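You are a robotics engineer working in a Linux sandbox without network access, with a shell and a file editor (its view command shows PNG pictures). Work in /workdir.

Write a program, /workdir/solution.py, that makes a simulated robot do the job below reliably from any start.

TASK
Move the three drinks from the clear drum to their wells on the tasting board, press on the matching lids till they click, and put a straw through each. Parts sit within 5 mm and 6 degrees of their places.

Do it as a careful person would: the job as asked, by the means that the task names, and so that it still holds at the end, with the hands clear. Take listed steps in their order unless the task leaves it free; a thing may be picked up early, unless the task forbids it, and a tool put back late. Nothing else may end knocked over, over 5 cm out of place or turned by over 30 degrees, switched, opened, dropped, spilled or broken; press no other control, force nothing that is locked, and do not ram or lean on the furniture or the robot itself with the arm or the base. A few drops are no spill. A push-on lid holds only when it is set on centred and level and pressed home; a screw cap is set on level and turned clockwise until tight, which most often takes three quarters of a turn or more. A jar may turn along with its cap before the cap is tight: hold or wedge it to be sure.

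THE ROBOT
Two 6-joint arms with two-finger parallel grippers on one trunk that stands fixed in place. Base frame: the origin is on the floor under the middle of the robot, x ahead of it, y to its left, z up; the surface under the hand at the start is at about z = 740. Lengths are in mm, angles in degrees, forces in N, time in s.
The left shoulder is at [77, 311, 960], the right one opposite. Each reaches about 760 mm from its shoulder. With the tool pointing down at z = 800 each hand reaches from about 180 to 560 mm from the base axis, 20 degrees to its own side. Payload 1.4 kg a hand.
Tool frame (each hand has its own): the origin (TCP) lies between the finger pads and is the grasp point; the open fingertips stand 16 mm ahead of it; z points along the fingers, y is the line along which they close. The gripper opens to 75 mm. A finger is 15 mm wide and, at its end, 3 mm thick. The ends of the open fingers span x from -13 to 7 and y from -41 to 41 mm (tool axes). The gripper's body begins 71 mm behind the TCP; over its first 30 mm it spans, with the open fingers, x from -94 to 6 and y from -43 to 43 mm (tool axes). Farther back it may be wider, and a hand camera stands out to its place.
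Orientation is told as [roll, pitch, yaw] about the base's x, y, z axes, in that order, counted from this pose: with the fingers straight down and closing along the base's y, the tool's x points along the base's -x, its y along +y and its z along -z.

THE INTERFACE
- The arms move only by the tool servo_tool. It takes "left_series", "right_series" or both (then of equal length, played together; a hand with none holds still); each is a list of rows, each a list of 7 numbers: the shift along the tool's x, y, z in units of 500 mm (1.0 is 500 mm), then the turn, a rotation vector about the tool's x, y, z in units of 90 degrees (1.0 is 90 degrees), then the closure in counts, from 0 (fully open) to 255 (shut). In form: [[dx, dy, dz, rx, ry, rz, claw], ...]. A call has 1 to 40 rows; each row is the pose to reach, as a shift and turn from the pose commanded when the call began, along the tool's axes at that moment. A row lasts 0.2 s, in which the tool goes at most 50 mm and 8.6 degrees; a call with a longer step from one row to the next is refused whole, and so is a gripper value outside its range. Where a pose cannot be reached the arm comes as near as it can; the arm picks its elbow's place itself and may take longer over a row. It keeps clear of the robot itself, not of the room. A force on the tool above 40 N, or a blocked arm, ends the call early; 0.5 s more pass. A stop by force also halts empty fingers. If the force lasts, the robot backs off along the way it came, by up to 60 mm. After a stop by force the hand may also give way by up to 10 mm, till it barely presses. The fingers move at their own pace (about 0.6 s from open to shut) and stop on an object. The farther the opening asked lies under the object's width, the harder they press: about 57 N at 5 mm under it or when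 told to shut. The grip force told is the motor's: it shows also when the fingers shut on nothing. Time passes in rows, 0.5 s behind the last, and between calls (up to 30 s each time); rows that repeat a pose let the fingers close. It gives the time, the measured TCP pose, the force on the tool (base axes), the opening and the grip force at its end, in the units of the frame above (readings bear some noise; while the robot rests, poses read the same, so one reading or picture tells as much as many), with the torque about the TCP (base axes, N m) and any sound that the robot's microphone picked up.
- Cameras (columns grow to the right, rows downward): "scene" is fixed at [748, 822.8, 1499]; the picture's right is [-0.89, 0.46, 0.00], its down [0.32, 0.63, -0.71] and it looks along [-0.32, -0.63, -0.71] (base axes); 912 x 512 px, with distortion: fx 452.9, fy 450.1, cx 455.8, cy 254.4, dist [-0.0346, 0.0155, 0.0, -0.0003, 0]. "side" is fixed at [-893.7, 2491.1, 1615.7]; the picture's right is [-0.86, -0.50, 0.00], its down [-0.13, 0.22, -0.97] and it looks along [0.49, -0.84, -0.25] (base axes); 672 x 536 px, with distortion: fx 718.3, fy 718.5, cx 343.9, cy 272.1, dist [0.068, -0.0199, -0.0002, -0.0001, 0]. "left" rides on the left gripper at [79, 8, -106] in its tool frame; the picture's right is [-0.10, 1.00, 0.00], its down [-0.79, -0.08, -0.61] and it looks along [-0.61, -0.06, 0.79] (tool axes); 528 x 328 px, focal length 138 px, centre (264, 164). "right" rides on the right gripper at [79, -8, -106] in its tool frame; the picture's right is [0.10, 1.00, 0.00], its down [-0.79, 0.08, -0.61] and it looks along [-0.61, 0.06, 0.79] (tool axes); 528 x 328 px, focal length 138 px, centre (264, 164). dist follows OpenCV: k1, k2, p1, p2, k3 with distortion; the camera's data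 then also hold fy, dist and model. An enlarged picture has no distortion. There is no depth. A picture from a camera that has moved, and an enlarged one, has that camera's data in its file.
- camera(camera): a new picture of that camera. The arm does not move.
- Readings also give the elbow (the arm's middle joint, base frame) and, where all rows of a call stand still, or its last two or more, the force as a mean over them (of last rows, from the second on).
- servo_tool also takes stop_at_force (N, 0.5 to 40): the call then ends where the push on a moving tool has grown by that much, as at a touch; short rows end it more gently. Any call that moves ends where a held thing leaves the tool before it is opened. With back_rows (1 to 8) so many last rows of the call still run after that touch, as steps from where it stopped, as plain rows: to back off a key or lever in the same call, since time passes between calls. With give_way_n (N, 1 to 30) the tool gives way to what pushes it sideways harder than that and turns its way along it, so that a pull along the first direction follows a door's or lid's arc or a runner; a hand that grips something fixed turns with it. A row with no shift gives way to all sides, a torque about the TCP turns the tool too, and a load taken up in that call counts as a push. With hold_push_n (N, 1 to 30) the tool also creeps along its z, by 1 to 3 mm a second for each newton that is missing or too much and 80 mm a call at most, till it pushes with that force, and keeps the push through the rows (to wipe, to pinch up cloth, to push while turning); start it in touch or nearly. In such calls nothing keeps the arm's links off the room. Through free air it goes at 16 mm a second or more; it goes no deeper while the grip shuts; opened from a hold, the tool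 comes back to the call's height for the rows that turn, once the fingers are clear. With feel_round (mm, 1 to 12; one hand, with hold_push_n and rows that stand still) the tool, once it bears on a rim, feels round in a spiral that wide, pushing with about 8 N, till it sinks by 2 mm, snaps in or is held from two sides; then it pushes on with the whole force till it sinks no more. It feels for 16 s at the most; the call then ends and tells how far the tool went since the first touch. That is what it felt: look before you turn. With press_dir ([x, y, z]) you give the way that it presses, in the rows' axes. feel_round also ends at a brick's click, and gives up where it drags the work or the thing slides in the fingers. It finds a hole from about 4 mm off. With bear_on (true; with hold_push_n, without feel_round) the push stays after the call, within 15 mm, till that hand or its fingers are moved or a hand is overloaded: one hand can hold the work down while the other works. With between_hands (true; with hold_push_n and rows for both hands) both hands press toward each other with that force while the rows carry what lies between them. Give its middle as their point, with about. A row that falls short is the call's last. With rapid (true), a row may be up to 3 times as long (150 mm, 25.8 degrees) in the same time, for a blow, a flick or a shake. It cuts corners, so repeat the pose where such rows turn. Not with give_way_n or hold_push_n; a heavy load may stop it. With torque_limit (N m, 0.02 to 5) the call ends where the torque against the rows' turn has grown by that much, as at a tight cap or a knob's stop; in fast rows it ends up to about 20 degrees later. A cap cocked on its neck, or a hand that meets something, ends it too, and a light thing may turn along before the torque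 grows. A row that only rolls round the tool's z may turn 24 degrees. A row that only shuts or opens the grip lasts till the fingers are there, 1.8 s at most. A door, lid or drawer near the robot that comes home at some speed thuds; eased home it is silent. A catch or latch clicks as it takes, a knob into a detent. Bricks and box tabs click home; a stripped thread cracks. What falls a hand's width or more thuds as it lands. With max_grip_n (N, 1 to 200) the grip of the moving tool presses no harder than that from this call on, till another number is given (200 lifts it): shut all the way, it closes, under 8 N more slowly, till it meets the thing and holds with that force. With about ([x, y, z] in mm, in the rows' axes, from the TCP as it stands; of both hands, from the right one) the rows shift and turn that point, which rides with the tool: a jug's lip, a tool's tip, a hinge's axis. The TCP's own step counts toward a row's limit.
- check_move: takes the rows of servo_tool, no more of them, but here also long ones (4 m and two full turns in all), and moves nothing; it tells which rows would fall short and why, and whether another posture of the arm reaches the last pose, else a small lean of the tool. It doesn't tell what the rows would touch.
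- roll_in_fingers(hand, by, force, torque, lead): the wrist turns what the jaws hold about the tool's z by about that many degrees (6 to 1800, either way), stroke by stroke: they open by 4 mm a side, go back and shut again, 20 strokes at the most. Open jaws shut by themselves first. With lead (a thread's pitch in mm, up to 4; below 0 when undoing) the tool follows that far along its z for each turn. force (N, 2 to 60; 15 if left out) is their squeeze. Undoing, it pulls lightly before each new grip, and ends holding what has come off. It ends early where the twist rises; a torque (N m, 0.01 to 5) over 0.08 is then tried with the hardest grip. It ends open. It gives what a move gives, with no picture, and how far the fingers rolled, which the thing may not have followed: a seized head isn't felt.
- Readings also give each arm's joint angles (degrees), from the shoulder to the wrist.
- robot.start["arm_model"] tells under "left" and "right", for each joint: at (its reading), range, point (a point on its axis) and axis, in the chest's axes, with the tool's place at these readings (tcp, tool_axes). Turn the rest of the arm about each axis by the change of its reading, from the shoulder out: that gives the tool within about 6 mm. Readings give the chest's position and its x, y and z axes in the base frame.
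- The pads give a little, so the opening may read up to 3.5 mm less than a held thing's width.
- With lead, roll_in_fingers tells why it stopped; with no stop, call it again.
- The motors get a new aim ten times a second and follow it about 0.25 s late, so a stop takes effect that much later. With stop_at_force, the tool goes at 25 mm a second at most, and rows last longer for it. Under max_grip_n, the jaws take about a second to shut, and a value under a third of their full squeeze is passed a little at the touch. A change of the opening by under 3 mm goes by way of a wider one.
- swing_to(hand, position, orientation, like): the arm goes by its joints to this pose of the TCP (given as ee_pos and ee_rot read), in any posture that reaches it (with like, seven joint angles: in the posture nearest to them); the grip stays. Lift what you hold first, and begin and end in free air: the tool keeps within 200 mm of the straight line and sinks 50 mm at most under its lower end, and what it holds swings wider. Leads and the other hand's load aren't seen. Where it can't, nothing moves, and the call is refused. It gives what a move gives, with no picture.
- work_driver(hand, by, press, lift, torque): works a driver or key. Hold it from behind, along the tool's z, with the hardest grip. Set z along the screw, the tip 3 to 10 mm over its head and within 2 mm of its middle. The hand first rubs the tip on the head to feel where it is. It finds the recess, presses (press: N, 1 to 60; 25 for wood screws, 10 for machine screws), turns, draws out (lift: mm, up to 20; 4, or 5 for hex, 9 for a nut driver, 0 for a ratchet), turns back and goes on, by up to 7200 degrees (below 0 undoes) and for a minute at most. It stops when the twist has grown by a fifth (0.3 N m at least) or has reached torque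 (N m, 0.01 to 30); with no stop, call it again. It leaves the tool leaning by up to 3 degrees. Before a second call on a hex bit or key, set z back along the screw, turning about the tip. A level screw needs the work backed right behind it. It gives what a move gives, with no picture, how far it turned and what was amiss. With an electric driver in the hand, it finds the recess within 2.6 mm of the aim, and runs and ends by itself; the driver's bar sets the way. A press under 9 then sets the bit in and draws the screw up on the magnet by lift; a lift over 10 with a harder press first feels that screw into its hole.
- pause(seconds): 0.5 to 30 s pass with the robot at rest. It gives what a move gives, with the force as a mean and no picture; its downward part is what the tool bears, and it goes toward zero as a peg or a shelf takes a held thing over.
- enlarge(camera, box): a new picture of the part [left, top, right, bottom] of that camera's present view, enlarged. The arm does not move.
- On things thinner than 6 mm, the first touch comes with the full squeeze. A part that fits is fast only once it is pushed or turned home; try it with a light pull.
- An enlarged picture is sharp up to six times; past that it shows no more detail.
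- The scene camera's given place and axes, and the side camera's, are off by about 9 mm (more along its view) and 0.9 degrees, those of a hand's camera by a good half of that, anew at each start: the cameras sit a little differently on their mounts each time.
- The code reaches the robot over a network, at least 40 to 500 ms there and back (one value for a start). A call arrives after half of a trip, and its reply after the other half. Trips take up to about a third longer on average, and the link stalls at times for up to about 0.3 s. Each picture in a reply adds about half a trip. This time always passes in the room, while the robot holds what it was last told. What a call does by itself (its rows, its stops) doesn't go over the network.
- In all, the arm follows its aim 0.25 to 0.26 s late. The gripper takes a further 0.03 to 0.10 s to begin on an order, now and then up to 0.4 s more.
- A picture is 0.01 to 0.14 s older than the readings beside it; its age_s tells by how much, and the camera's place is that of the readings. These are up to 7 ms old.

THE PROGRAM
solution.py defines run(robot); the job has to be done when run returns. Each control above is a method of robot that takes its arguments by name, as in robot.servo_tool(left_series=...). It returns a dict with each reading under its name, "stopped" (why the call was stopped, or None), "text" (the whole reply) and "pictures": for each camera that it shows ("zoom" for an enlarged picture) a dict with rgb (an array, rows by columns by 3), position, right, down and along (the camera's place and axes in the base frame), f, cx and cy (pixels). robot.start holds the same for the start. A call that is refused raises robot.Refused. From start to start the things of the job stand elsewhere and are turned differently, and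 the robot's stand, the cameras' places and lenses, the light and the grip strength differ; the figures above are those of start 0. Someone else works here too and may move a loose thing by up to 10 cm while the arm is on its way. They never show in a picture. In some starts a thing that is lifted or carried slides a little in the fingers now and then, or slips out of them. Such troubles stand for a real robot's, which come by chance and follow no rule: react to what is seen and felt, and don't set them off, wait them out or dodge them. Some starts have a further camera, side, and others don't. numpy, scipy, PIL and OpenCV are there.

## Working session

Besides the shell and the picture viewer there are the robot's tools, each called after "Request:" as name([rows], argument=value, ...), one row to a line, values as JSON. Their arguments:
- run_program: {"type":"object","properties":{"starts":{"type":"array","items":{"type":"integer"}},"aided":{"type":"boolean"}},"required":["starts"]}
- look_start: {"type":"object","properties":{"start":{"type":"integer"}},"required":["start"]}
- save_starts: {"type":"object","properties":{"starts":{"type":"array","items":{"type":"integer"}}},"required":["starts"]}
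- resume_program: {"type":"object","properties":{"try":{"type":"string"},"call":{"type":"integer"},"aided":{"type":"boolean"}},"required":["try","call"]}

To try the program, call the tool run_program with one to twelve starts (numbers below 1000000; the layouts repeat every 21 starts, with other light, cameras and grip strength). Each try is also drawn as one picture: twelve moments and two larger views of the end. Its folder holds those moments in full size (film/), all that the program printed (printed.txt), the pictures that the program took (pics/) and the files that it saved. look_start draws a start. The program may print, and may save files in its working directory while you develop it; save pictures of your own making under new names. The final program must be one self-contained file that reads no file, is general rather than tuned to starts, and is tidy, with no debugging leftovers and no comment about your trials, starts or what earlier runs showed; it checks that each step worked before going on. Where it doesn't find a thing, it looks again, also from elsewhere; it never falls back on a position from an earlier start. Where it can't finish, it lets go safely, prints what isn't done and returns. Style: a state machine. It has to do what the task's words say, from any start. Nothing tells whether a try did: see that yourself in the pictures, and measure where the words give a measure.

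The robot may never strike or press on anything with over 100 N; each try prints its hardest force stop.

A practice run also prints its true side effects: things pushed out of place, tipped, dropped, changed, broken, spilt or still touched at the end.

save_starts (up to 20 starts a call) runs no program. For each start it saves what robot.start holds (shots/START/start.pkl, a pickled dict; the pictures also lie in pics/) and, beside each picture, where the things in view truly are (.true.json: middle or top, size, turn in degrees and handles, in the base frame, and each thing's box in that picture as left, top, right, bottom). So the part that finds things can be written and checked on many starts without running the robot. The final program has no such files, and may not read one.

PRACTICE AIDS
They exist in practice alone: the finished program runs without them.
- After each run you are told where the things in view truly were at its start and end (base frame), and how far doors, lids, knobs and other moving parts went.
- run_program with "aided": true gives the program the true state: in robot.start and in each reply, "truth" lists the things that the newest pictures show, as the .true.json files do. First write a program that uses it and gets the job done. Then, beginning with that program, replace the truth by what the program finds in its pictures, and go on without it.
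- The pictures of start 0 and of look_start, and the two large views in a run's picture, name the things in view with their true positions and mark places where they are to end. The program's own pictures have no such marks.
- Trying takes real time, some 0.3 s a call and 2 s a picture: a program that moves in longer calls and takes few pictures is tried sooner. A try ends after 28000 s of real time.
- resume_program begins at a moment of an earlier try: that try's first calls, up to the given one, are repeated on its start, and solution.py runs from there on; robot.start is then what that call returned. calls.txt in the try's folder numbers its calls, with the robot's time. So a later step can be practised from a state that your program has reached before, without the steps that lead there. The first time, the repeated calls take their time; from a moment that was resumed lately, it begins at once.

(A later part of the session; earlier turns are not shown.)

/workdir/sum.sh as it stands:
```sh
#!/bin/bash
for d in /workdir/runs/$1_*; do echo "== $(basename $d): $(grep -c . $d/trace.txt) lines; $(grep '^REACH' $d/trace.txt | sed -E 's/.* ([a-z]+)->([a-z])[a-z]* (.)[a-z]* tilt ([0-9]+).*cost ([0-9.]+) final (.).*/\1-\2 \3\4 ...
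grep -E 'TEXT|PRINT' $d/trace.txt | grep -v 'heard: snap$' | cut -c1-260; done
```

```bash
cd /workdir && cat src/p4_scene.py src/p5_plan.py
```

```text
# ---------------------------------------------------------------- the scene

def frame_of(place, right, down, along):
    left, _, back = np.linalg.svd(np.array([right, down, along]).T)
    out = pose(place)
    out[:3, :3] = left @ back
    return out


class Camera:
    """A camera in the room or on a hand, with the estimate of how it truly sits."""

    def __init__(self, robot, name, belief, arm=None):
        picture = robot.start["pictures"][name]
        self.name, self.belief, self.arm = name, belief, arm
        self.white = white_of(picture["rgb"])
        self.size = np.array(picture["rgb"].shape[1::-1], float)
        self.focal, self.centre = picture["f"], np.array([picture["cx"], picture["cy"]])
        self.mount = frame_of(*(picture[key] for key in ("position", "right", "down", "along")))
        if arm:
            self.mount = inverse(arm.links[-1]) @ self.mount
        self.keys = [self, *(arm.keys if arm else [])]
        belief.reset(self, [4, 4, 7, 0.5, 0.5, 0.5] if arm else [9, 9, 16, 0.8, 0.8, 0.8])

    def stance(self):
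        """A function that gives, from the belief's mean, the true pose of the camera as it stands now."""
        tool = self.arm.stance() if self.arm else lambda mean: np.eye(4)
        return lambda mean=None: tool(mean) @ self.mount @ self.belief.pose(self, mean)

    def box_round(self, points):
        """The part of the picture that holds these points of the world."""
        seen = carry(inverse(self.stance()()), points).reshape(-1, 3)
        spots = np.clip(seen[:, :2] / np.maximum(seen[:, 2:], 20) * self.focal + self.centre, 0, self.size)
        half = self.size / 2 * np.clip(((np.ptp(spots, axis=0) + 18) / self.size).max(), 1 / 6, 1)
        middle = np.clip((spots.min(0) + spots.max(0)) / 2, half, self.size - half)
        return np.r_[middle - half, middle + half].round().tolist()


class Scene:
    """Finds the things on the table and keeps track of them, of the arms and of the cameras."""

    def __init__(self, robot):
        self.robot, self.belief = robot, Belief()
        self.arms = [Arm(robot, name, self.belief) for name in SIDES]
        self.cameras = {arm: Camera(robot, arm.name, self.belief, arm) for arm in self.arms}
        self.overhead = Camera(robot, "scene", self.belief)
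        self.board, self.block, self.leaflet, self.drum = (Thing(kind, kind) for kind in ("board", "block", "leaflet", "drum"))
        self.cups = {colour: Thing("cup", DRINKS[colour] + " cup", colour) for colour in COLOURS}
        self.lids = {colour: Thing("lid", colour + " lid", colour) for colour in COLOURS}
        self.straws = [Thing("straw", "straw") for _ in BLOCK_HOLES]
        plainest = ("green", "red", "orange")
        self.things = [self.board, self.block, *map(self.lids.get, plainest), self.leaflet, self.drum,
                       *map(self.cups.get, plainest), *self.straws]
        self.fingers = {arm: Thing("fingers", "fingers") for arm in self.arms}
        for arm, fingers in self.fingers.items():
            self.put(fingers, arm.tool(), np.zeros(6), arm)

    def put(self, thing, place, spread, holder=None):
        thing.holder, thing.anchor = holder, inverse(holder.tool()) @ place if holder else place
        self.belief.reset(thing, spread)

    def where(self, thing, mean=None):
        out = thing.anchor @ shifted(self.belief.pose(thing, mean), thing.pivot) @ pose(-thing.pivot)
        return thing.holder.stance()(mean) @ out if thing.holder else out

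    def known(self, *but):
        return [thing for thing in self.things if thing.anchor is not None and thing not in but]

    def gap(self, thing, points):
        return GAPS[thing.kind](carry(inverse(self.where(thing)), points))

    def view(self, camera, points=None, picture=None):
        """A view of the camera, enlarged on some points if they are given."""
        if picture is None:
            box = [0, 0, *camera.size.tolist()] if points is None else camera.box_round(points)
            picture = self.robot.enlarge(camera=camera.name, box=box)["pictures"]["zoom"]
        balls = []
        for arm in self.arms:
            local = hand_balls(arm.opening, arm.side)
            if arm is camera.arm:
                local = local[:-4]
            else:
                ends = carry(inverse(arm.links[-1]), arm.links[:5, :3, 3])
                local = np.vstack([local, np.c_[np.linspace(ends[:-1], ends[1:], 6).reshape(-1, 3), np.full(24, 45)]])
            balls.append((arm.stance(), local))
        return View(camera, picture, balls)

    def in_sight(self, view, thing, points):
        """Which points of a thing are hidden neither by the robot nor by another thing."""
        rays = view.stance()[:3, 3] - points
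        lengths = np.linalg.norm(rays, axis=1, keepdims=True)
        rays /= lengths
        free = np.ones(len(points), bool)
        for tool, balls in view.balls if thing.kind != "fingers" else []:
            offsets = carry(tool(), balls[:, :3]) - points[:, None]
            along = np.clip(np.einsum("pbk,pk->pb", offsets, rays), 0, lengths)
            free &= (np.linalg.norm(offsets - along[..., None] * rays[:, None], axis=-1) > balls[:, 3] + 2.5).all(1)
        steps = points[:, None] + rays[:, None] * np.minimum(np.arange(2, 240, 4.0), lengths)[..., None]
        for other in self.known(thing, self.drum):
            free &= (self.gap(other, steps) > 1.5).all(1)
        return free

    def relation(self, view, thing):
        """The thing's pose in the view's camera as a function of the belief, and the blocks it rests on."""
        keys = [thing, *view.camera.keys, *(thing.holder.keys if thing.holder else [])]
        return (lambda mean: inverse(view.stance(mean)) @ self.where(thing, mean)), keys

    def doubt(self, relation, keys):
        """The standard deviation, across the line of sight, of a place that a camera sees."""
        place = relation(self.belief.mean)[:3, 3]
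        slopes = self.belief.slopes(relation, self.belief.mean, keys)
        moves = np.cross(slopes[:3].T + np.cross(slopes[3:].T, place), place / np.linalg.norm(place))
        return np.sqrt(np.linalg.eigvalsh(moves.T @ self.belief.cov @ moves)[-1])

    def fit(self, view, thing):
        """Fits the thing's outline in a view. Tells whether it is there, or None where the view cannot tell."""
        relation, keys = self.relation(view, thing)

        def outline_at(mean):
            out = Outline(view, thing, relation(mean))
            out.keep(view.shows(out.spots(), 4) & (out.points[:, 2] > -6.5))
            out.keep(self.in_sight(view, thing, carry(self.where(thing), out.points)))
            return out if len(out.points) >= (45 if thing is self.board else 18 if thing.kind == "straw" else 28) else None

        mean = self.belief.mean
        outline = outline_at(mean)
        if outline is None or outline.scale < (0.55 if thing.kind == "straw" else 0.25):
            return None
        reach = np.clip(3 * self.doubt(relation, keys) + 2, 4, 50)
        offsets = level_offsets(reach, 1.2 if thing.kind == "fingers" else 2.2)
        sight = carry(outline.seen_as, outline.points).mean(0)
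        shifts = offsets @ np.linalg.svd(sight[None])[2][::-1]
        scores = outline.scores(shifts, 1.2 if thing.kind == "fingers" else 2.5)
        best = np.argmax(scores * (1 - 0.3 * (offsets ** 2).sum(1) / reach ** 2))
        if scores[best] < 0.13:
            return False
        shift, noise = shifts[best], np.hypot(0.3, 0.12 * outline.scale)
        for span in (4, 2, 1.5):
            edges, found = outline.edges(shift, max(2, span * outline.scale))
            slopes = self.belief.slopes(relation, mean, keys)
            for softness in (20 if span == 4 else 4, 3, 1.5):
                seen = carry(relation(mean), outline.points)
                misses = ((edges - view.project(seen)) * outline.normals).sum(1)
                pulls = np.c_[outline.normals, -(outline.normals * seen[:, :2]).sum(1) / seen[:, 2]] * view.focal / seen[:, 2:]
                rows = np.c_[pulls, np.cross(seen, pulls)]
                weights = found / (1 + (misses / noise / softness) ** 2) / noise ** 2 / 6
                information = rows.T @ (rows * weights[:, None])
                evidence = rows.T @ (weights * misses) + information @ slopes @ (mean - self.belief.mean)
                mean, cov, surprise = self.belief.updated(slopes, information, evidence)
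            outline, shift = outline_at(mean) or outline, np.zeros(3)
        share = np.mean(found & (abs(misses) < 3 * noise))
        self.note(view, thing, outline, edges, found & (abs(misses) < 3 * noise), scores[best], share, surprise)  #DEV
        if share < 0.55 or surprise > 45:
            return False
        self.belief.mean, self.belief.cov = mean, cov
        return True

    def discover(self, thing, views, near=None):
        """Seeks a thing all over the table, or near a place, and takes it as found if the views agree."""
        origin, size = (np.array([130, -720, TABLE]), (200, 380)) if near is None else (np.r_[near[:2] - 140, TABLE], (70, 70))
        places = origin + CELL * grid(range(size[0]), range(size[1]), [0]).reshape(*size, 3)
        others = self.known(thing)
        taken = [(carry(self.where(other), points), hue) for other in others for points, hue in other.parts]
        turns = TURNS.get(thing.kind, [0])
        total = np.zeros((len(turns), *size), np.float32)
        for view in views:
            middle = pose(places.mean((0, 1)))
            blur = 2 * self.doubt(lambda mean: inverse(view.stance(mean)) @ middle, view.camera.keys)
            disc = cv2.getStructuringElement(cv2.MORPH_ELLIPSE, (2 * int(min(blur, 36) / CELL) + 3,) * 2)
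            votes = view.votes(thing, origin + UP * (7 if thing.kind == "cup" else 0), size, turns, taken)
            total += np.array([cv2.dilate(layer, disc) ** 2 + 0.2 * layer ** 2 for layer in votes])
        for other in others:
            if other is not self.drum and thing is not self.drum and not other.holder:
                total *= self.gap(other, places + 5 * UP) > 12
        before = thing.anchor, thing.holder, self.belief.copy()
        for _ in range(4):
            turn, *cell = np.unravel_index(total.argmax(), total.shape)
            place = places[tuple(cell)]
            self.note_peak(thing, place, turns[turn], total.max())  #DEV
            if total.max() < 0.1:
                break
            if self.confirm(thing, pose(place, UP * turns[turn]), views, total.max()):
                return True
            thing.anchor, thing.holder = before[:2]
            self.belief.restore(before[2])
            total *= np.linalg.norm(places - place, axis=-1) > 35
        return False

    def confirm(self, thing, place, views, votes):
        """Sets a thing down at a place in the belief and tells whether the views bear that out."""
        if thing is self.drum:
            place[:3, :3] = (self.where(self.block) @ pose(turn=90 * UP))[:3, :3]
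        if not thing.parts:
            self.put(thing, place, np.zeros(6))
            return votes > 0.3
        if thing.kind in GRIP_HEIGHT and self.drum.anchor is not None and self.gap(self.drum, place[:3, 3] + 5 * UP) < 0:
            place = shifted(place, UP * DRUM_FLOOR)
        self.put(thing, place, [10, 10, 0.3, 0.1, 0.1, 4 if thing.kind in TURNS else 0])
        seen = []
        for view in views:
            self.loosen(view.camera)
            seen.append(self.fit(view, thing))
        self.note_seen(thing, seen)  #DEV
        return seen.count(True) >= max(1 + (len(views) > 3 and votes < 1.2), seen.count(False))

    def loosen(self, camera):
        """Makes room for what differs from one picture of a camera to another."""
        if camera.arm:
            self.belief.fade(camera.arm.keys[-1], 0, WANDER)
        else:
            self.belief.fade(camera, 1, [0.3, 0.3, 0.3, 0.01, 0.01, 0.01])

    def calibrate(self, arm):
        """Finds from the fingertips how the camera sits on the hand."""
        fingers = self.fingers[arm]
        fingers.parts = [(fingertip(arm.opening, side), "grey") for side in (-1, 1)]
        tips = np.vstack([points for points, _ in fingers.parts])
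        self.belief.reset(fingers, [0.15] * 3 + [0.3] * 3)
        return self.fit(self.view(self.cameras[arm], carry(arm.tool(), tips * 1.3)), fingers)

    def extent(self, things):
        return np.vstack([carry(self.where(thing), points[::3]) for thing in things for points, _ in thing.parts])

    def look(self, camera, things, points=None):
        """Fits things in a new picture of them, or of some points, and tells for each whether it is there."""
        view = self.view(camera, self.extent(things) if points is None else points)
        return self.track(view, things)

    def track(self, view, things):
        if not view.camera.arm:
            self.loosen(view.camera)
        for thing in things:
            self.belief.fade(thing, 1, [0.15, 0.15, 0.15, 0.1, 0.1, 0] if thing.holder else [0.15, 0.15, 0, 0, 0, 0])
        seen = {thing: self.fit(view, thing) for thing in things}
        standing = [seen[thing] for thing in things if not thing.holder]
        if view.camera.arm and standing.count(False) > max(1, standing.count(True)):
            self.belief.fade(view.camera.arm.keys[-1], 1, 5 * WANDER)
            seen.update({thing: self.fit(view, thing) for thing in things if not seen[thing]})
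        return seen

    def review(self, arm):
        """Looks over the table and finds again what is not in its place. Returns the things that have moved."""
        things = [thing for thing in self.known() if thing.parts and not thing.holder and thing.kind != "straw"]
        views = [self.view(self.cameras[arm]), self.view(self.overhead, self.extent(things) + circles((100, 0), count=4)[:, None])]
        seen = [self.track(view, things) for view in views]
        moved = []
        for thing in things:
            results = [result[thing] for result in seen]
            before = self.where(thing)
            if False in results and True not in results and self.discover(thing, views, before[:3, 3]):
                change = inverse(before) @ self.where(thing)
                if np.linalg.norm(change[:3, 3]) > 8 or thing.kind in TURNS and abs(turn_of(change)[2]) > 5:
                    moved.append(thing)
        return moved


# ---------------------------------------------------------------- planning

TILTS, SWINGS = np.arange(0, 73, 6.0), np.arange(-78, 79, 13.0)
# For each loose part: how wide the fingers open for it, how far over its grip the empty hand
# waits, and how far the part rises to be clear of its place.
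OPENING = {"cup": 75.0, "lid": 50.0, "straw": 28.0}
HOVER = {"cup": 45.0, "lid": 30.0, "straw": 45.0}
LIFT = {"cup": 45.0, "lid": 30.0, "straw": 60.0}
ENTRY = {"cup": 45.0, "lid": 25.0, "straw": 115.0}

# What brings a pose on the way within reach: first a little more tilt, then a pull toward the shoulder.
LEANS = np.array([pose(turn=(0, -1.5 * min(k, 7), 0)) for k in range(40)])
PULLS = 4.0 * np.maximum(np.arange(40) - 7, 0)

Move = collections.namedtuple("Move", "cost arm thing target tilt pick_yaw place_yaw final")


def grip_pose(thing, place, yaw, tilt, height=0.0):
    return tool_pose(place + thing.pivot + UP * height, yaw, tilt, GRIP_POINT[thing.kind])


def rest_pose(arm):
    return tool_pose((240, 290 * arm.side, 1050), 0, 22)


def load_balls(thing, tilt):
    """Balls that fill a part, in the frame of the tool that holds it upright."""
    points, radius = {"cup": (np.vstack([circles((9, 12), (12, 35), (14, 58), (16, 78), count=6)]), 15),
                      "lid": (circles((25, 4), count=10), 8),
                      "straw": (grid([0], [0], range(0, 130, 12)), 6)}[thing.kind]
    return np.c_[carry(inverse(grip_pose(thing, np.zeros(3), 0, tilt)), points), np.full(len(points), radius)]


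class Planner:
    """Chooses the arm, the grip and the way for a move, clear of everything on and round the table."""

    def __init__(self, scene):
        self.scene = scene

    def gaps(self, arm, tools, balls, ignored=()):
        """For each obstacle, its least distance from the balls at each tool pose."""
        scene = self.scene
        centres = np.einsum("...ij,bj->...bi", tools[..., :3, :3], balls[:, :3]) + tools[..., None, :3, 3]
        radii = balls[:, 3] + 0.02 * np.linalg.norm(balls[:, :3], axis=1)
        gaps = [centres[..., 2] - TABLE, corner_gap(centres[..., 0] - 125, abs(centres[..., 2] - 940) - 70)]
        for thing in scene.known(*ignored):
            if not thing.holder and scene.gap(thing, tools[..., :3, 3]).min() < 260:
                gaps.append(scene.gap(thing, centres) - {"leaflet": 6, "drum": 3}.get(thing.kind, 0))
        if scene.block.anchor is not None:
            gaps.append((WALLS - carry(inverse(scene.where(scene.block)), centres)[..., :2]).min(-1))
        for other in scene.arms:
            if other is not arm:
                local = carry(inverse(rest_pose(other)), centres)
                gaps.append(corner_gap(abs(local[..., 0] + 12) - 130, abs(local[..., 1]) - 75, local[..., 2] - 16))
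        return (np.array(gaps) - radii).min(-1)

    def grips(self, arm, thing, place, rise, tilts=TILTS, careful=True):
        """The yaws to try for holding a thing at a place, and the cost of each at each tilt."""
        outward = place - LINKS[0] * (1, arm.side, 1)
        yaws = np.degrees(np.arctan2(outward[1], outward[0])) + (SWINGS if careful else np.zeros(1))
        tools = np.array([[grip_pose(thing, place, yaw, tilt) for yaw in yaws] for tilt in tilts])
        column = np.array([pose(UP * height) @ tools for height in np.linspace(0, rise + 8, 4)])
        room = joint_room(arm.solve(column)).min(0)
        cost = 0.025 * abs(tilts - 24)[:, None] + ((yaws - yaws.mean()) / 55) ** 2 + 2 * ramp(room, 14, 0) ** 2
        cost[room < 0] = np.inf
        able = np.isfinite(cost)
        if careful and able.any():
            ignored = [thing, self.scene.cups[thing.colour]] if thing.kind == "lid" and place[2] > TABLE + 50 else [thing]
            gaps = self.gaps(arm, column[:, able], hand_balls(OPENING[thing.kind], arm.side), ignored).min(1)
            cost[able] += np.where(gaps.min(0) > 0, 5 * (ramp(gaps, 20, 0) ** 3).sum(0), np.inf)
        return yaws, cost

    def route(self, arm, start, goal, opening, thing=None, tilt=0.0):
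        """Tool poses, one for a row, that lead up, across and down to the goal; None if there is no way."""
        balls = np.vstack([hand_balls(opening, arm.side), *([load_balls(thing, tilt)] if thing else [])])
        shift, turn = goal[:3, 3] - start[:3, 3], turn_of(inverse(start) @ goal)
        shoulder = LINKS[0] * (1, arm.side, 1)
        best = 8, None
        for height in np.arange(min(start[2, 3], goal[2, 3]), 1090, 20):
            rises = [max(height - end[2, 3], 0) for end in (start, goal)]
            up, down = ([shifted(end, UP * z) for z in np.linspace(0, rise, 1 + int(np.ceil(rise / 18)))]
                        for end, rise in zip((start, goal), rises))
            for bow in (0, 70, 140):
                count = 3 + int(max((np.linalg.norm(shift) + bow) / 26, np.linalg.norm(turn) / 4.5))
                shares = np.linspace(0, 1, count)[1:-1]
                shares -= 0.08 * np.sin(2 * np.pi * shares)
                across = [shifted(up[-1] @ pose(turn=k * turn), k * (down[-1] - up[-1])[:3, 3]) for k in shares]
                tools = np.array(up + across + down[::-1])
                inward = (shoulder - tools[:, :3, 3]) * (1, 1, 0)
                pulls = PULLS[:, None] + np.pad(bow * np.sin(np.pi * shares), (len(up), len(down)))
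                options = tools @ LEANS[:, None]
                options[..., :3, 3] += pulls[..., None] * inward / np.linalg.norm(inward, axis=1)[:, None]
                able = joint_room(arm.solve(options)) > -1
                able[0, 0] = True
                if not able.any(0).all() or not able[0, -1]:
                    continue
                tools = options[able.argmax(0), np.arange(len(tools))]
                gaps = self.gaps(arm, tools, balls, [thing]).min(0)
                away = [np.linalg.norm((tools - end)[:, :2, 3], axis=1) for end in (start, goal)]
                excused = (gaps > gaps[0] - 3 + 0.3 * away[0]) | (gaps > gaps[-1] - 3 + 0.3 * away[1])
                excused |= (gaps > 3) & (np.minimum(*away) < 1)
                least = gaps[~excused].min(initial=99)
                if least > 22:
                    return tools[1:]
                if least > best[0]:
                    best = least, tools[1:]
        return best[1]

    def direct(self, thing, source, target, final):
        """The moves that take a thing from one place to another in one grip, the best first."""
        moves = []
        for arm in self.scene.arms:
            picks, pick_cost = self.grips(arm, thing, source, LIFT[thing.kind])
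            if np.isfinite(pick_cost).any():
                places, place_cost = self.grips(arm, thing, target, ENTRY[thing.kind])
                moves += [Move(first.min() + second.min(), arm, thing, target, tilt, picks[first.argmin()],
                               places[second.argmin()], final) for tilt, first, second in zip(TILTS, pick_cost, place_cost)]
        for move in sorted(moves, key=lambda move: move.cost):
            if np.isfinite(move.cost):
                start = grip_pose(thing, source, move.pick_yaw, move.tilt, LIFT[thing.kind])
                goal = grip_pose(thing, target, move.place_yaw, move.tilt, ENTRY[thing.kind])
                if self.route(move.arm, start, goal, OPENING[thing.kind], thing, move.tilt) is not None:
                    return move
        return None

    def free_places(self, thing):
        """Places where a thing may be set down for a while, with the room that each has round it."""
        scene = self.scene
        block = scene.where(scene.block)
        if thing.kind == "straw":
            places = carry(block, BLOCK_HOLES)
            room = np.min([scene.gap(straw, places + 20 * UP) for straw in scene.straws if straw is not thing], axis=0)
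            return places[room > 20], room[room > 20] + 100
        places = carry(block, grid(np.arange(-780, 250, 25), np.arange(-140, 200, 25), [0]))
        room = np.min([scene.gap(other, places + height * UP) for other in scene.known(thing) for height in (4, 80)], axis=0)
        return places[room > 45], room[room > 45]

    def plan(self, thing, target):
        """The next move of a thing toward its target: straight there, or to a place where it can be gripped anew."""
        source = self.scene.where(thing)[:3, 3]
        best = self.direct(thing, source, target, True)
        if best and best.cost < 8:
            return best

        def ease(place):
            return np.array([self.grips(arm, thing, place, ENTRY[thing.kind], careful=False)[1] for arm in self.scene.arms])
        ends = ease(source), ease(target)
        places, room = self.free_places(thing)
        costs = np.array([sum((end + middle).min() for end in ends) for middle in map(ease, places)]) + 4 * ramp(room, 90, 45)
        costs[np.linalg.norm(places - source, axis=1) < 30] = np.inf
        for _ in range(8):
            if not np.isfinite(costs).any():
                break
            place = places[costs.argmin()]
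            costs[np.linalg.norm(places - place, axis=1) < 40] = np.inf
            first = self.direct(thing, source, place, False)
            second = first and self.direct(thing, place, target, True)
            if second and (best is None or first.cost + second.cost + 3 < best.cost):
                best = first._replace(cost=first.cost + second.cost + 3)
        return best
```

```bash
cd /workdir && cat src/p6_job.py dev/trace.py dev/hooks.py dev/ed.py dev/pl1.py
```

```text
# ---------------------------------------------------------------- the job

WIDTH = {"cup": 57.0, "lid": 33.4, "straw": 7.0}
SQUEEZE = {"cup": 20, "lid": 40, "straw": 40}
WEIGHT = {"cup": 1.2, "lid": 0.1, "straw": 0.1}
SEAT = {"cup": 0.0, "lid": LID_SEAT, "straw": STRAW_SEAT}
# How far over its seat a part first meets what it goes into.
MOUTH = {"cup": BOARD_TOP - WELL_FLOOR, "lid": CUP_TOP - LID_SEAT, "straw": LID_SEAT + LID_TOP - STRAW_SEAT}


class Job:
    """The state machine. Each state is a method that does one step and returns the next state."""

    def __init__(self, robot):
        self.robot, self.scene = robot, Scene(robot)
        self.planner = Planner(self.scene)
        self.placed = {}
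        self.move = self.colour = None
        self.troubles = 0

    def run(self):
        state = self.survey
        while state:
            try:
                state = state()
            except Trouble as trouble:
                print(f"{state.__name__}: {trouble}")
                self.troubles += 1
                self.scene.view(self.scene.overhead, self.scene.extent([self.move.thing]) + circles((100, -50), count=4)[:, None])
                self.scene.view(self.scene.cameras[self.move.arm])
                state = None

    # ---- moves

    def travel(self, arm, goal, thing=None):
        tools = self.planner.route(arm, arm.tool(), goal, arm.opening, thing, self.move.tilt if thing else 0)
        if tools is None:
            raise Trouble(f"no clear way for the {arm.name} hand")
        arm.follow(arm.solve(tools))

    def rest(self, arm):
        if np.linalg.norm((arm.tool() - rest_pose(arm))[:3, 3]) > 40:
            self.travel(arm, rest_pose(arm))

    def held_goal(self, height):
        """The tool pose that sets the held part upright over its target, and the part's foot in the tool."""
        move = self.move
        tool, part = move.arm.tool(), self.scene.where(move.thing)
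        foot = (inverse(tool) @ part)[:3, 3]
        goal = pose(turn=np.degrees(np.cross(part[:3, 2], UP))) @ tool
        goal = pose(turn=UP * wrap(move.place_yaw - np.degrees(np.arctan2(-goal[0, 1], goal[1, 1])))) @ goal
        return shifted(goal, self.target() + UP * height - carry(goal, foot)), foot

    def seat(self, kind, colour):
        scene = self.scene
        if kind == "cup":
            return carry(scene.where(scene.board), WELLS[colour])
        under = (scene.cups if kind == "lid" else scene.lids)[colour]
        return scene.where(under)[:3, 3] + UP * (SEAT[kind] - SEAT[under.kind])

    def target(self):
        return self.seat(self.move.thing.kind, self.colour) if self.move.final else self.move.target

    def supports(self):
        scene = self.scene
        if not self.move.final:
            return [scene.block] if self.move.thing.kind == "straw" else []
        return {"cup": [scene.board], "lid": [scene.cups[self.colour]], "straw": [scene.lids[self.colour]]}[self.move.thing.kind]

    # ---- states

    def survey(self):
        scene = self.scene
        views = [scene.view(camera, picture=self.robot.start["pictures"][camera.name]) for camera in scene.cameras.values()]
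        for arm in scene.arms:
            self.travel(arm, rest_pose(arm))
            scene.calibrate(arm)
            views.append(scene.view(scene.cameras[arm]))
        views.insert(0, scene.view(scene.overhead, grid((150, 850), (-550, 650), (TABLE, 900))))
        for arm in scene.arms:
            self.travel(arm, tool_pose((370, 130 * arm.side, 1060), -8 * arm.side, 38))
            scene.calibrate(arm)
            views.append(scene.view(scene.cameras[arm]))
            self.rest(arm)
        for thing in scene.things:
            if thing.kind != "straw" and not scene.discover(thing, views):
                raise Trouble(f"the {thing.name} is not to be seen")
        for straw, hole in zip(scene.straws, BLOCK_HOLES):
            scene.put(straw, scene.where(scene.block) @ pose(hole), [3, 3, 0.3, 0.6, 0.6, 0])
        return self.choose

    def choose(self):
        scene = self.scene
        for kind in SEAT:
            colours = [colour for colour in COLOURS if (kind, colour) not in self.placed]
            if not colours:
                continue
            options = []
            for colour in sorted(colours, key=lambda colour: -np.linalg.norm(self.seat(kind, colour))):
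                things = [thing for thing in scene.known(*self.placed.values()) if thing.kind == kind and thing.colour in (None, colour)]
                options += [(move, colour) for move in (self.planner.plan(thing, self.seat(kind, colour)) for thing in things) if move]
                if any(move.cost < 8 for move, _ in options):
                    break
            if not options:
                raise Trouble(f"no way to move a {kind}")
            self.move, self.colour = min(options, key=lambda option: option[0].cost)
            return self.reach
        return self.finish

    def reach(self):
        scene, move = self.scene, self.move
        arm, thing = move.arm, move.thing
        for other in scene.arms:
            if other is not arm:
                self.rest(other)
        if abs(arm.opening - OPENING[thing.kind]) > 3:
            arm.grip(OPENING[thing.kind])
        self.travel(arm, grip_pose(thing, scene.where(thing)[:3, 3], move.pick_yaw, move.tilt, HOVER[thing.kind]))
        return self.choose if scene.review(arm) else self.grasp

    def grasp(self):
        scene, move = self.scene, self.move
        arm, thing, point = move.arm, move.thing, GRIP_POINT[move.thing.kind]

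        def goal(height):
            return grip_pose(thing, carry(scene.where(thing), thing.pivot) - thing.pivot, move.pick_yaw, move.tilt, height)
        for height in (HOVER[thing.kind] - 15, 0):
            if not scene.look(scene.cameras[arm], [thing])[thing]:
                raise Trouble(f"the {thing.name} is not under the hand")
            if height or thing.kind != "lid":
                arm.glide(goal(height + 2))
            else:
                arm.nudge(goal(4), point)
            for _ in range(4):
                scene.look(scene.cameras[arm], [thing])
                miss = carry(goal(height), point) - carry(arm.tool(), point)
                if np.linalg.norm(miss * (1, 1, 0.4 if height else 1)) < 1.4:
                    break
                arm.nudge(goal(height), point)
        arm.grip(0, SQUEEZE[thing.kind])
        if abs(arm.opening - WIDTH[thing.kind] + 1.5) > 4:
            raise Trouble(f"the fingers missed the {thing.name}")
        tool, part = arm.tool(), scene.where(thing)
        across = (carry(inverse(tool) @ part, thing.pivot))[1]
        scene.put(thing, shifted(part, -across * tool[:3, 1]), [1.5, 1.5, 1.5, 3, 3, 0], arm)
        arm.weight = WEIGHT[thing.kind]
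        arm.glide(shifted(tool, UP * LIFT[thing.kind]), free=False)
        return self.bring

    def bring(self):
        scene, move = self.scene, self.move
        arm, thing = move.arm, move.thing
        if not scene.look(scene.cameras[arm], [thing])[thing]:
            raise Trouble(f"the {thing.name} is not in the hand")
        self.travel(arm, self.held_goal(ENTRY[thing.kind])[0], thing)
        scene.belief.fade(thing, 1, [1, 1, 1, 1.5, 1.5, 0])
        return self.bring if scene.review(arm) else self.line_up

    def line_up(self):
        scene, move = self.scene, self.move
        arm, thing = move.arm, move.thing
        things = [*self.supports(), thing]
        height = 6 + (MOUTH[thing.kind] if move.final else 0)
        scene.look(scene.overhead, things)
        for _ in range(8):
            scene.look(scene.cameras[arm], things)
            goal, foot = self.held_goal(height)
            miss = carry(goal, foot) - carry(arm.tool(), foot)
            if np.linalg.norm(miss * (1, 1, 0.25)) < 1.0:
                break
            arm.nudge(goal, foot, 0.5)
        return self.set_down

    def set_down(self):
        scene, move = self.scene, self.move
        arm, thing = move.arm, move.thing
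        things = [*self.supports(), thing]
        if thing.kind != "lid" and move.final:
            arm.nudge(*self.held_goal(MOUTH[thing.kind] - 8), free=False)
            scene.look(scene.cameras[arm], things)
            arm.glide(self.held_goal(-2)[0], free=False)
            scene.look(scene.cameras[arm], things)
        goal, foot = self.held_goal(-4)
        arm.nudge(goal, foot, free=False)
        scene.look(scene.cameras[arm], things)
        arm.weight = 0
        arm.clicked = False
        for force in (6, 18, 24, 30) if thing.kind == "lid" and move.final else (3,):
            arm.press(force, foot)
            scene.look(scene.cameras[arm], things)
            if arm.clicked:
                break
        return self.let_go

    def let_go(self):
        scene, move = self.scene, self.move
        arm, thing = move.arm, move.thing
        arm.grip(OPENING[thing.kind])
        scene.put(thing, pose(self.target()), [2.5, 2.5, 2, 2, 2, 0])
        arm.glide(shifted(arm.tool(), UP * HOVER[thing.kind]))
        return self.check

    def check(self):
        scene, move = self.scene, self.move
        arm, thing = move.arm, move.thing
        for camera in (scene.cameras[arm], scene.overhead):
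            scene.look(camera, [*self.supports(), thing])
        part = scene.where(thing)
        self.note_check(thing, part[:3, 3] - self.target(), lean_of(part))  #DEV
        scene.put(thing, pose([*part[:2, 3], self.target()[2]]), [1, 1, 0.3, 0.2, 0.2, 0])
        if move.final:
            self.placed[thing.kind, self.colour] = thing
        return self.choose

    def finish(self):
        for arm in self.scene.arms:
            self.rest(arm)


def run(robot):
    Job(robot).run()


# ---- development tracing
import pickle as _pickle, time as _time, traceback as _tb
def run(robot):
    np.set_printoptions(precision=1,suppress=True,linewidth=220)
    out=open('trace.txt','w');N=[0];last={'truth':None,'t':0};notes=[];REC=[]
    def log(*a): print(*a,file=out,flush=True)
    class Rec:
        start=robot.start;Refused=robot.Refused
        def __getattr__(s,k):
            def f(**kw):
                r=getattr(robot,k)(**kw);N[0]+=1;last['t']=r.get('t',last['t'])
                if k=='enlarge': last['truth']=r.get('truth')
                q=dict(r)
                if r.get('pictures'): q['pictures']={c:dict(p,rgb=cv2.imencode('.png',p['rgb'])[1]) for c,p in r['pictures'].items()}
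                REC.append((k,kw,q))
                if k=='servo_tool':
                    extra=[l for l in r['text'].split('\n') if not l.startswith(('t:','left','right','chest','truth'))]
                    if extra: log('   TEXT',N[0],' / '.join(extra)[:400])
                return r
            return f
    job=Job(Rec());S=job.scene
    def true_of(t):
        T=last['truth'] or [];w=S.where(t)
        c=[x for x in T if x['name'].replace('taster ','').replace('tasting ','').replace('black steel ','')==t.name]
        if not c: return None
        m=carry(w,UP*{'cup':43,'lid':10,'straw':70,'board':15}[t.kind]);x=min(c,key=lambda x:np.linalg.norm(x['centre']-m))
        return f"err{m-x['centre']} tilt {lean_of(w):.1f}/{x.get('tilt')}"
    Scene.note=lambda s,v,t,o,E,inl,sc,sh,su:notes.append((t,sc,sh,su,len(E)))
    Scene.note_peak=lambda s,t,p,turn,v:log('   peak',t.name,p,turn,round(float(v),1))
    Scene.note_seen=lambda s,t,seen:log('     seen',seen)
    def chk(s,t,d,l): log('CHECK',t.name,d,round(l,1))
    Job.note_check=chk
    def wrap_(cls,name,after=None,before=None):
        f=getattr(cls,name)
        def g(s,*a,**k):
            if before: before(s,*a,**k)
            r=f(s,*a,**k)
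            if after: after(s,r,*a,**k)
            return r
        g.__name__=name;setattr(cls,name,g)
    def tracked(s,r,v,things):
        n={x[0]:x for x in notes};notes.clear();wide=len(things)>4
        log(f'  {N[0]} look {v.camera.name}:',' | '.join(f"{t.name} {r[t]}"+(' %.2f %.2f %.0f n%d'%n[t][1:] if t in n else '')+('' if wide else ' '+(true_of(t) or '')) for t in things if not wide or r[t] is False),f'({list(r.values()).count(True)} ok)' if wide else '')
    wrap_(Scene,'track',tracked,lambda *a:notes.clear())
    def rel(a):
        m=job.move
        if not m or m.arm is not a: return ''
        if m.thing.holder: return f'part-target {S.where(m.thing)[:3,3]-job.target()} lean {lean_of(S.where(m.thing)):.1f}'
        return f'grip-part {carry(a.tool(),GRIP_POINT[m.thing.kind])-carry(S.where(m.thing),m.thing.pivot)}'
    for nm in('nudge','glide','press','grip'):
        wrap_(Arm,nm,lambda a,r,*x,nm=nm,**k:log(f'  {N[0]} {nm}',x[0] if nm in('press','grip') else '',rel(a),'F',a.reply[a.name+'_wrist_force'],'w',a.opening))
    wrap_(Job,'travel',lambda j,r,a,*x,**k:log(f'  {N[0]} travel',a.name,a.tool()[:3,3],rel(a),'w',a.opening))
    for nm in list(vars(Job))[list(vars(Job)).index('survey'):]:
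        if callable(getattr(Job,nm)) and not nm.startswith(('_','note')):
            wrap_(Job,nm,None,lambda j,nm=nm:log(f"{nm.upper()} call {N[0]} t {last['t']}",f'{j.move.thing.name}->{j.colour} {j.move.arm.name} tilt {j.move.tilt} yaws {j.move.pick_yaw:.0f} {j.move.place_yaw:.0f} cost {j.move.cost:.1f} final {j.move.final}' if nm=='reach' else ''))
    import builtins
    def pr(*a,**k):
        builtins.print(*a,**k)
        if 'file' not in k: builtins.print('PRINT',*a,file=out,flush=True)
    globals()['print']=pr
    try: job.run()
    finally: _pickle.dump((robot.start,REC),open('rec.pkl','wb'))
import pickle,sys,time,glob
from PIL import Image
np.set_printoptions(precision=1,suppress=True,linewidth=190)
NOTES=[]
def _note(s,view,thing,outline,edges,inl,score,share,surprise): NOTES.append((view,thing,edges,inl,score,share,surprise,outline.scale))
Scene.note=_note
def draw(view,k=2):
    im=cv2.resize(np.clip(view.rgb*view.camera.white,0,255).astype(np.uint8),None,fx=k,fy=k,interpolation=cv2.INTER_CUBIC)
    for v,t,E,inl,sc,sh,su,scale in NOTES:
        if v is view:
            for p,g in zip(E,inl):cv2.circle(im,(int(p[0]*k),int(p[1]*k)),1,(0,0,255) if g else (255,0,255),-1)
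            cv2.putText(im,f'{sc:.2f} {sh:.2f} {su:.0f}',tuple((E.min(0)*k).astype(int).tolist()),0,.45,(0,120,255),1)
    return im
def stack(ims,cols,out='/workdir/pics/a.png'):
    h=max(i.shape[0] for i in ims);w=max(i.shape[1] for i in ims);ims=[np.pad(i,((0,h-i.shape[0]),(0,w-i.shape[1]),(0,0))) for i in ims]
    ims+=[ims[0]*0]*(-len(ims)%cols);Image.fromarray(np.vstack([np.hstack(ims[i:i+cols]) for i in range(0,len(ims),cols)])).save(out)
def sub(f,*pairs):
    f='/workdir/src/'+f;s=open(f).read()
    for a,b in pairs:
        assert s.count(a)==1,(f,a,s.count(a));s=s.replace(a,b)
    open(f,'w').write(s)
def cut(f,a,b,new):
    f='/workdir/src/'+f;s=open(f).read();i=s.index(a);j=s.index(b,i+1) if b else len(s)
    open(f,'w').write(s[:i]+new+s[j:])
import glob
exec(''.join(open(f).read() for f in sorted(glob.glob('/workdir/src/p[1-5]*.py')))+open('/workdir/dev/hooks.py').read())
sys.path.insert(0,'/workdir/dev');import u,os
Scene.note_peak=Scene.note_seen=lambda *a:None
def scene_of(s):
    st=pickle.load(open(f'/workdir/shots/{s}/start.pkl','rb'))
    class R: start=st
    T=u.truth(s);Z=np.zeros(6);P=lambda t:pose([*t['centre'][:2],t['foot_top_z'][0]],[0,0,t['yaw']])
    sw=sorted([t for t in T if 'straw' in t['name']],key=lambda t:-t['centre'][1]);f=f'/workdir/dev/leaf{s}.npy'
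    if not os.path.exists(f):
        S=Scene(R);V=[S.view(c,picture=st['pictures'][c.name]) for c in (S.overhead,*S.cameras.values())]
        for t in S.things[:6]:S.discover(t,V)
        np.save(f,inverse(S.where(S.block))@S.where(S.leaflet))
    S=Scene(R);B=shifted(P(sw[1]),-6*UP);S.put(S.block,B,Z);S.put(S.leaflet,B@np.load(f),Z);S.put(S.drum,B@pose((-572,-32,0),(0,0,90)),Z)
    for t,w in zip(S.straws,sw):S.put(t,P(w),Z)
    for t in T:
        for x in S.things:
            if x.parts and x.name==t['name'].replace('taster ','').replace('tasting ',''):S.put(x,P(t),Z)
    for a in S.arms:
        a.joints=joints_for(a.side,rest_pose(a));a.links=link_poses(a.side,a.joints)
    return S
if __name__=='__main__':
  for s in map(int,sys.argv[1:]):
    S=scene_of(s);P=Planner(S);out=[];t0=time.time();W={c:carry(S.where(S.board),WELLS[c]) for c in COLOURS};free=list(S.straws)
    for kind,h in(('cup',0),('lid',LID_SEAT),('straw',STRAW_SEAT)):
        todo=sorted(COLOURS,key=lambda c:-np.linalg.norm(W[c][:2]))
        while todo:
            M=[]
            for c in todo:
                for t in(free if kind=='straw' else [(S.cups if kind=='cup' else S.lids)[c]]):
                    m=P.plan(t,W[c]+UP*h)
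                    if m:M.append((m.cost,c,m))
                if M and min(x[0] for x in M)<8:break
            if not M: out.append(f'NO {kind} {todo}');break
            _,c,m=min(M,key=lambda x:x[0]);src=S.where(m.thing)[:3,3]
            r=P.route(m.arm,rest_pose(m.arm),grip_pose(m.thing,src,m.pick_yaw,m.tilt,HOVER[kind]),OPENING[kind])
            S.put(m.thing,pose(m.target),np.zeros(6))
            r2=P.route(m.arm,grip_pose(m.thing,m.target,m.place_yaw,m.tilt,HOVER[kind]),rest_pose(m.arm),OPENING[kind])
            out.append(f"{kind[0]}{c[0]}{'' if m.final else '*'} {m.arm.name[0].upper()}{m.tilt:.0f} {m.cost:.1f}"+'!'*(r is None)+'?'*(r2 is None))
            if m.final:
                todo.remove(c)
                if kind=='straw':free.remove(m.thing)
    print(s,' | '.join(out),round(time.time()-t0),flush=True)
```

```bash
cd /workdir && ./sum.sh 014
```

```text
== 014_start0: 44 lines; cr l24 0.0|
PRINT bring: no clear way for the left hand
== 014_start1: 519 lines; cr l36 0.9|co l24 0.0|cg l24 0.0|lr r48 7.9*|lr l24 1.2|lo l24 1.2|lg l24 1.3|sr l30 0.4|so l36 0.6|sg l42 0.9|
== 014_start10: 28 lines; cr r66 3.1|
PRINT reach: no clear way for the right hand
== 014_start2: 221 lines; cg l24 0.0|cr l24 0.0|co l24 0.1|lg r30 6.7*|lg r30 6.8*|
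PRINT grasp: the fingers missed the green lid
== 014_start4: 290 lines; cr l24 0.2|co l24 0.5|cg l24 0.4|lr l42 5.6|lo r36 1.9|
   TEXT 218 stops so far: 1 / stopped in row 12 (right hand): the arm was blocked; the commanded pose is now the measured one
PRINT set_down: the right arm stopped: stopped in row 12 (right hand): the arm was blocked; the commanded pose is now the measured one
== 014_start5: 221 lines; cr l24 0.4|co l24 0.0|cg l24 0.5|lr r42 2.1|
   TEXT 177 stops so far: 1 / stopped in row 9 (right hand): the arm was blocked; the commanded pose is now the measured one
PRINT set_down: the right arm stopped: stopped in row 9 (right hand): the arm was blocked; the commanded pose is now the measured one
== 014_start6: 523 lines; cr l30 0.3|co l24 0.1|cg l24 0.2|lr r48 7.4|lo l24 1.3|lg r24 1.2|sr l48 1.2|so r36 0.6|sg r24 0.0|
   TEXT 420 heard: thud
== 014_start7: 508 lines; cg l24 0.1|cr l24 0.0|co l18 1.4|lg r24 1.7|lr r30 1.7|lo l24 1.2|sr l36 0.6|sg r24 0.0|so r30 0.3|
== 014_start8: 429 lines; cg l24 0.0|co l24 0.6|cr l24 0.0|cr l24 0.0|lg l30 1.6|lo l24 1.2|lo l24 1.2|lr r36 2.1|lr r36 2.1|
   TEXT 272 stops so far: 1 / stopped in row 8 (right hand): the arm was blocked; the commanded pose is now the measured one
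PRINT set_down: the right arm stopped: stopped in row 8 (right hand): the arm was blocked; the commanded pose is now the measured one
== 014_start9: 508 lines; cr l24 0.2|co l18 2.9|cg l24 0.1|lr r36 1.9|lr r36 1.8|lo r30 1.6|lg l30 1.5|sr l42 0.9|so r42 0.9|sg r42 1.2|
```

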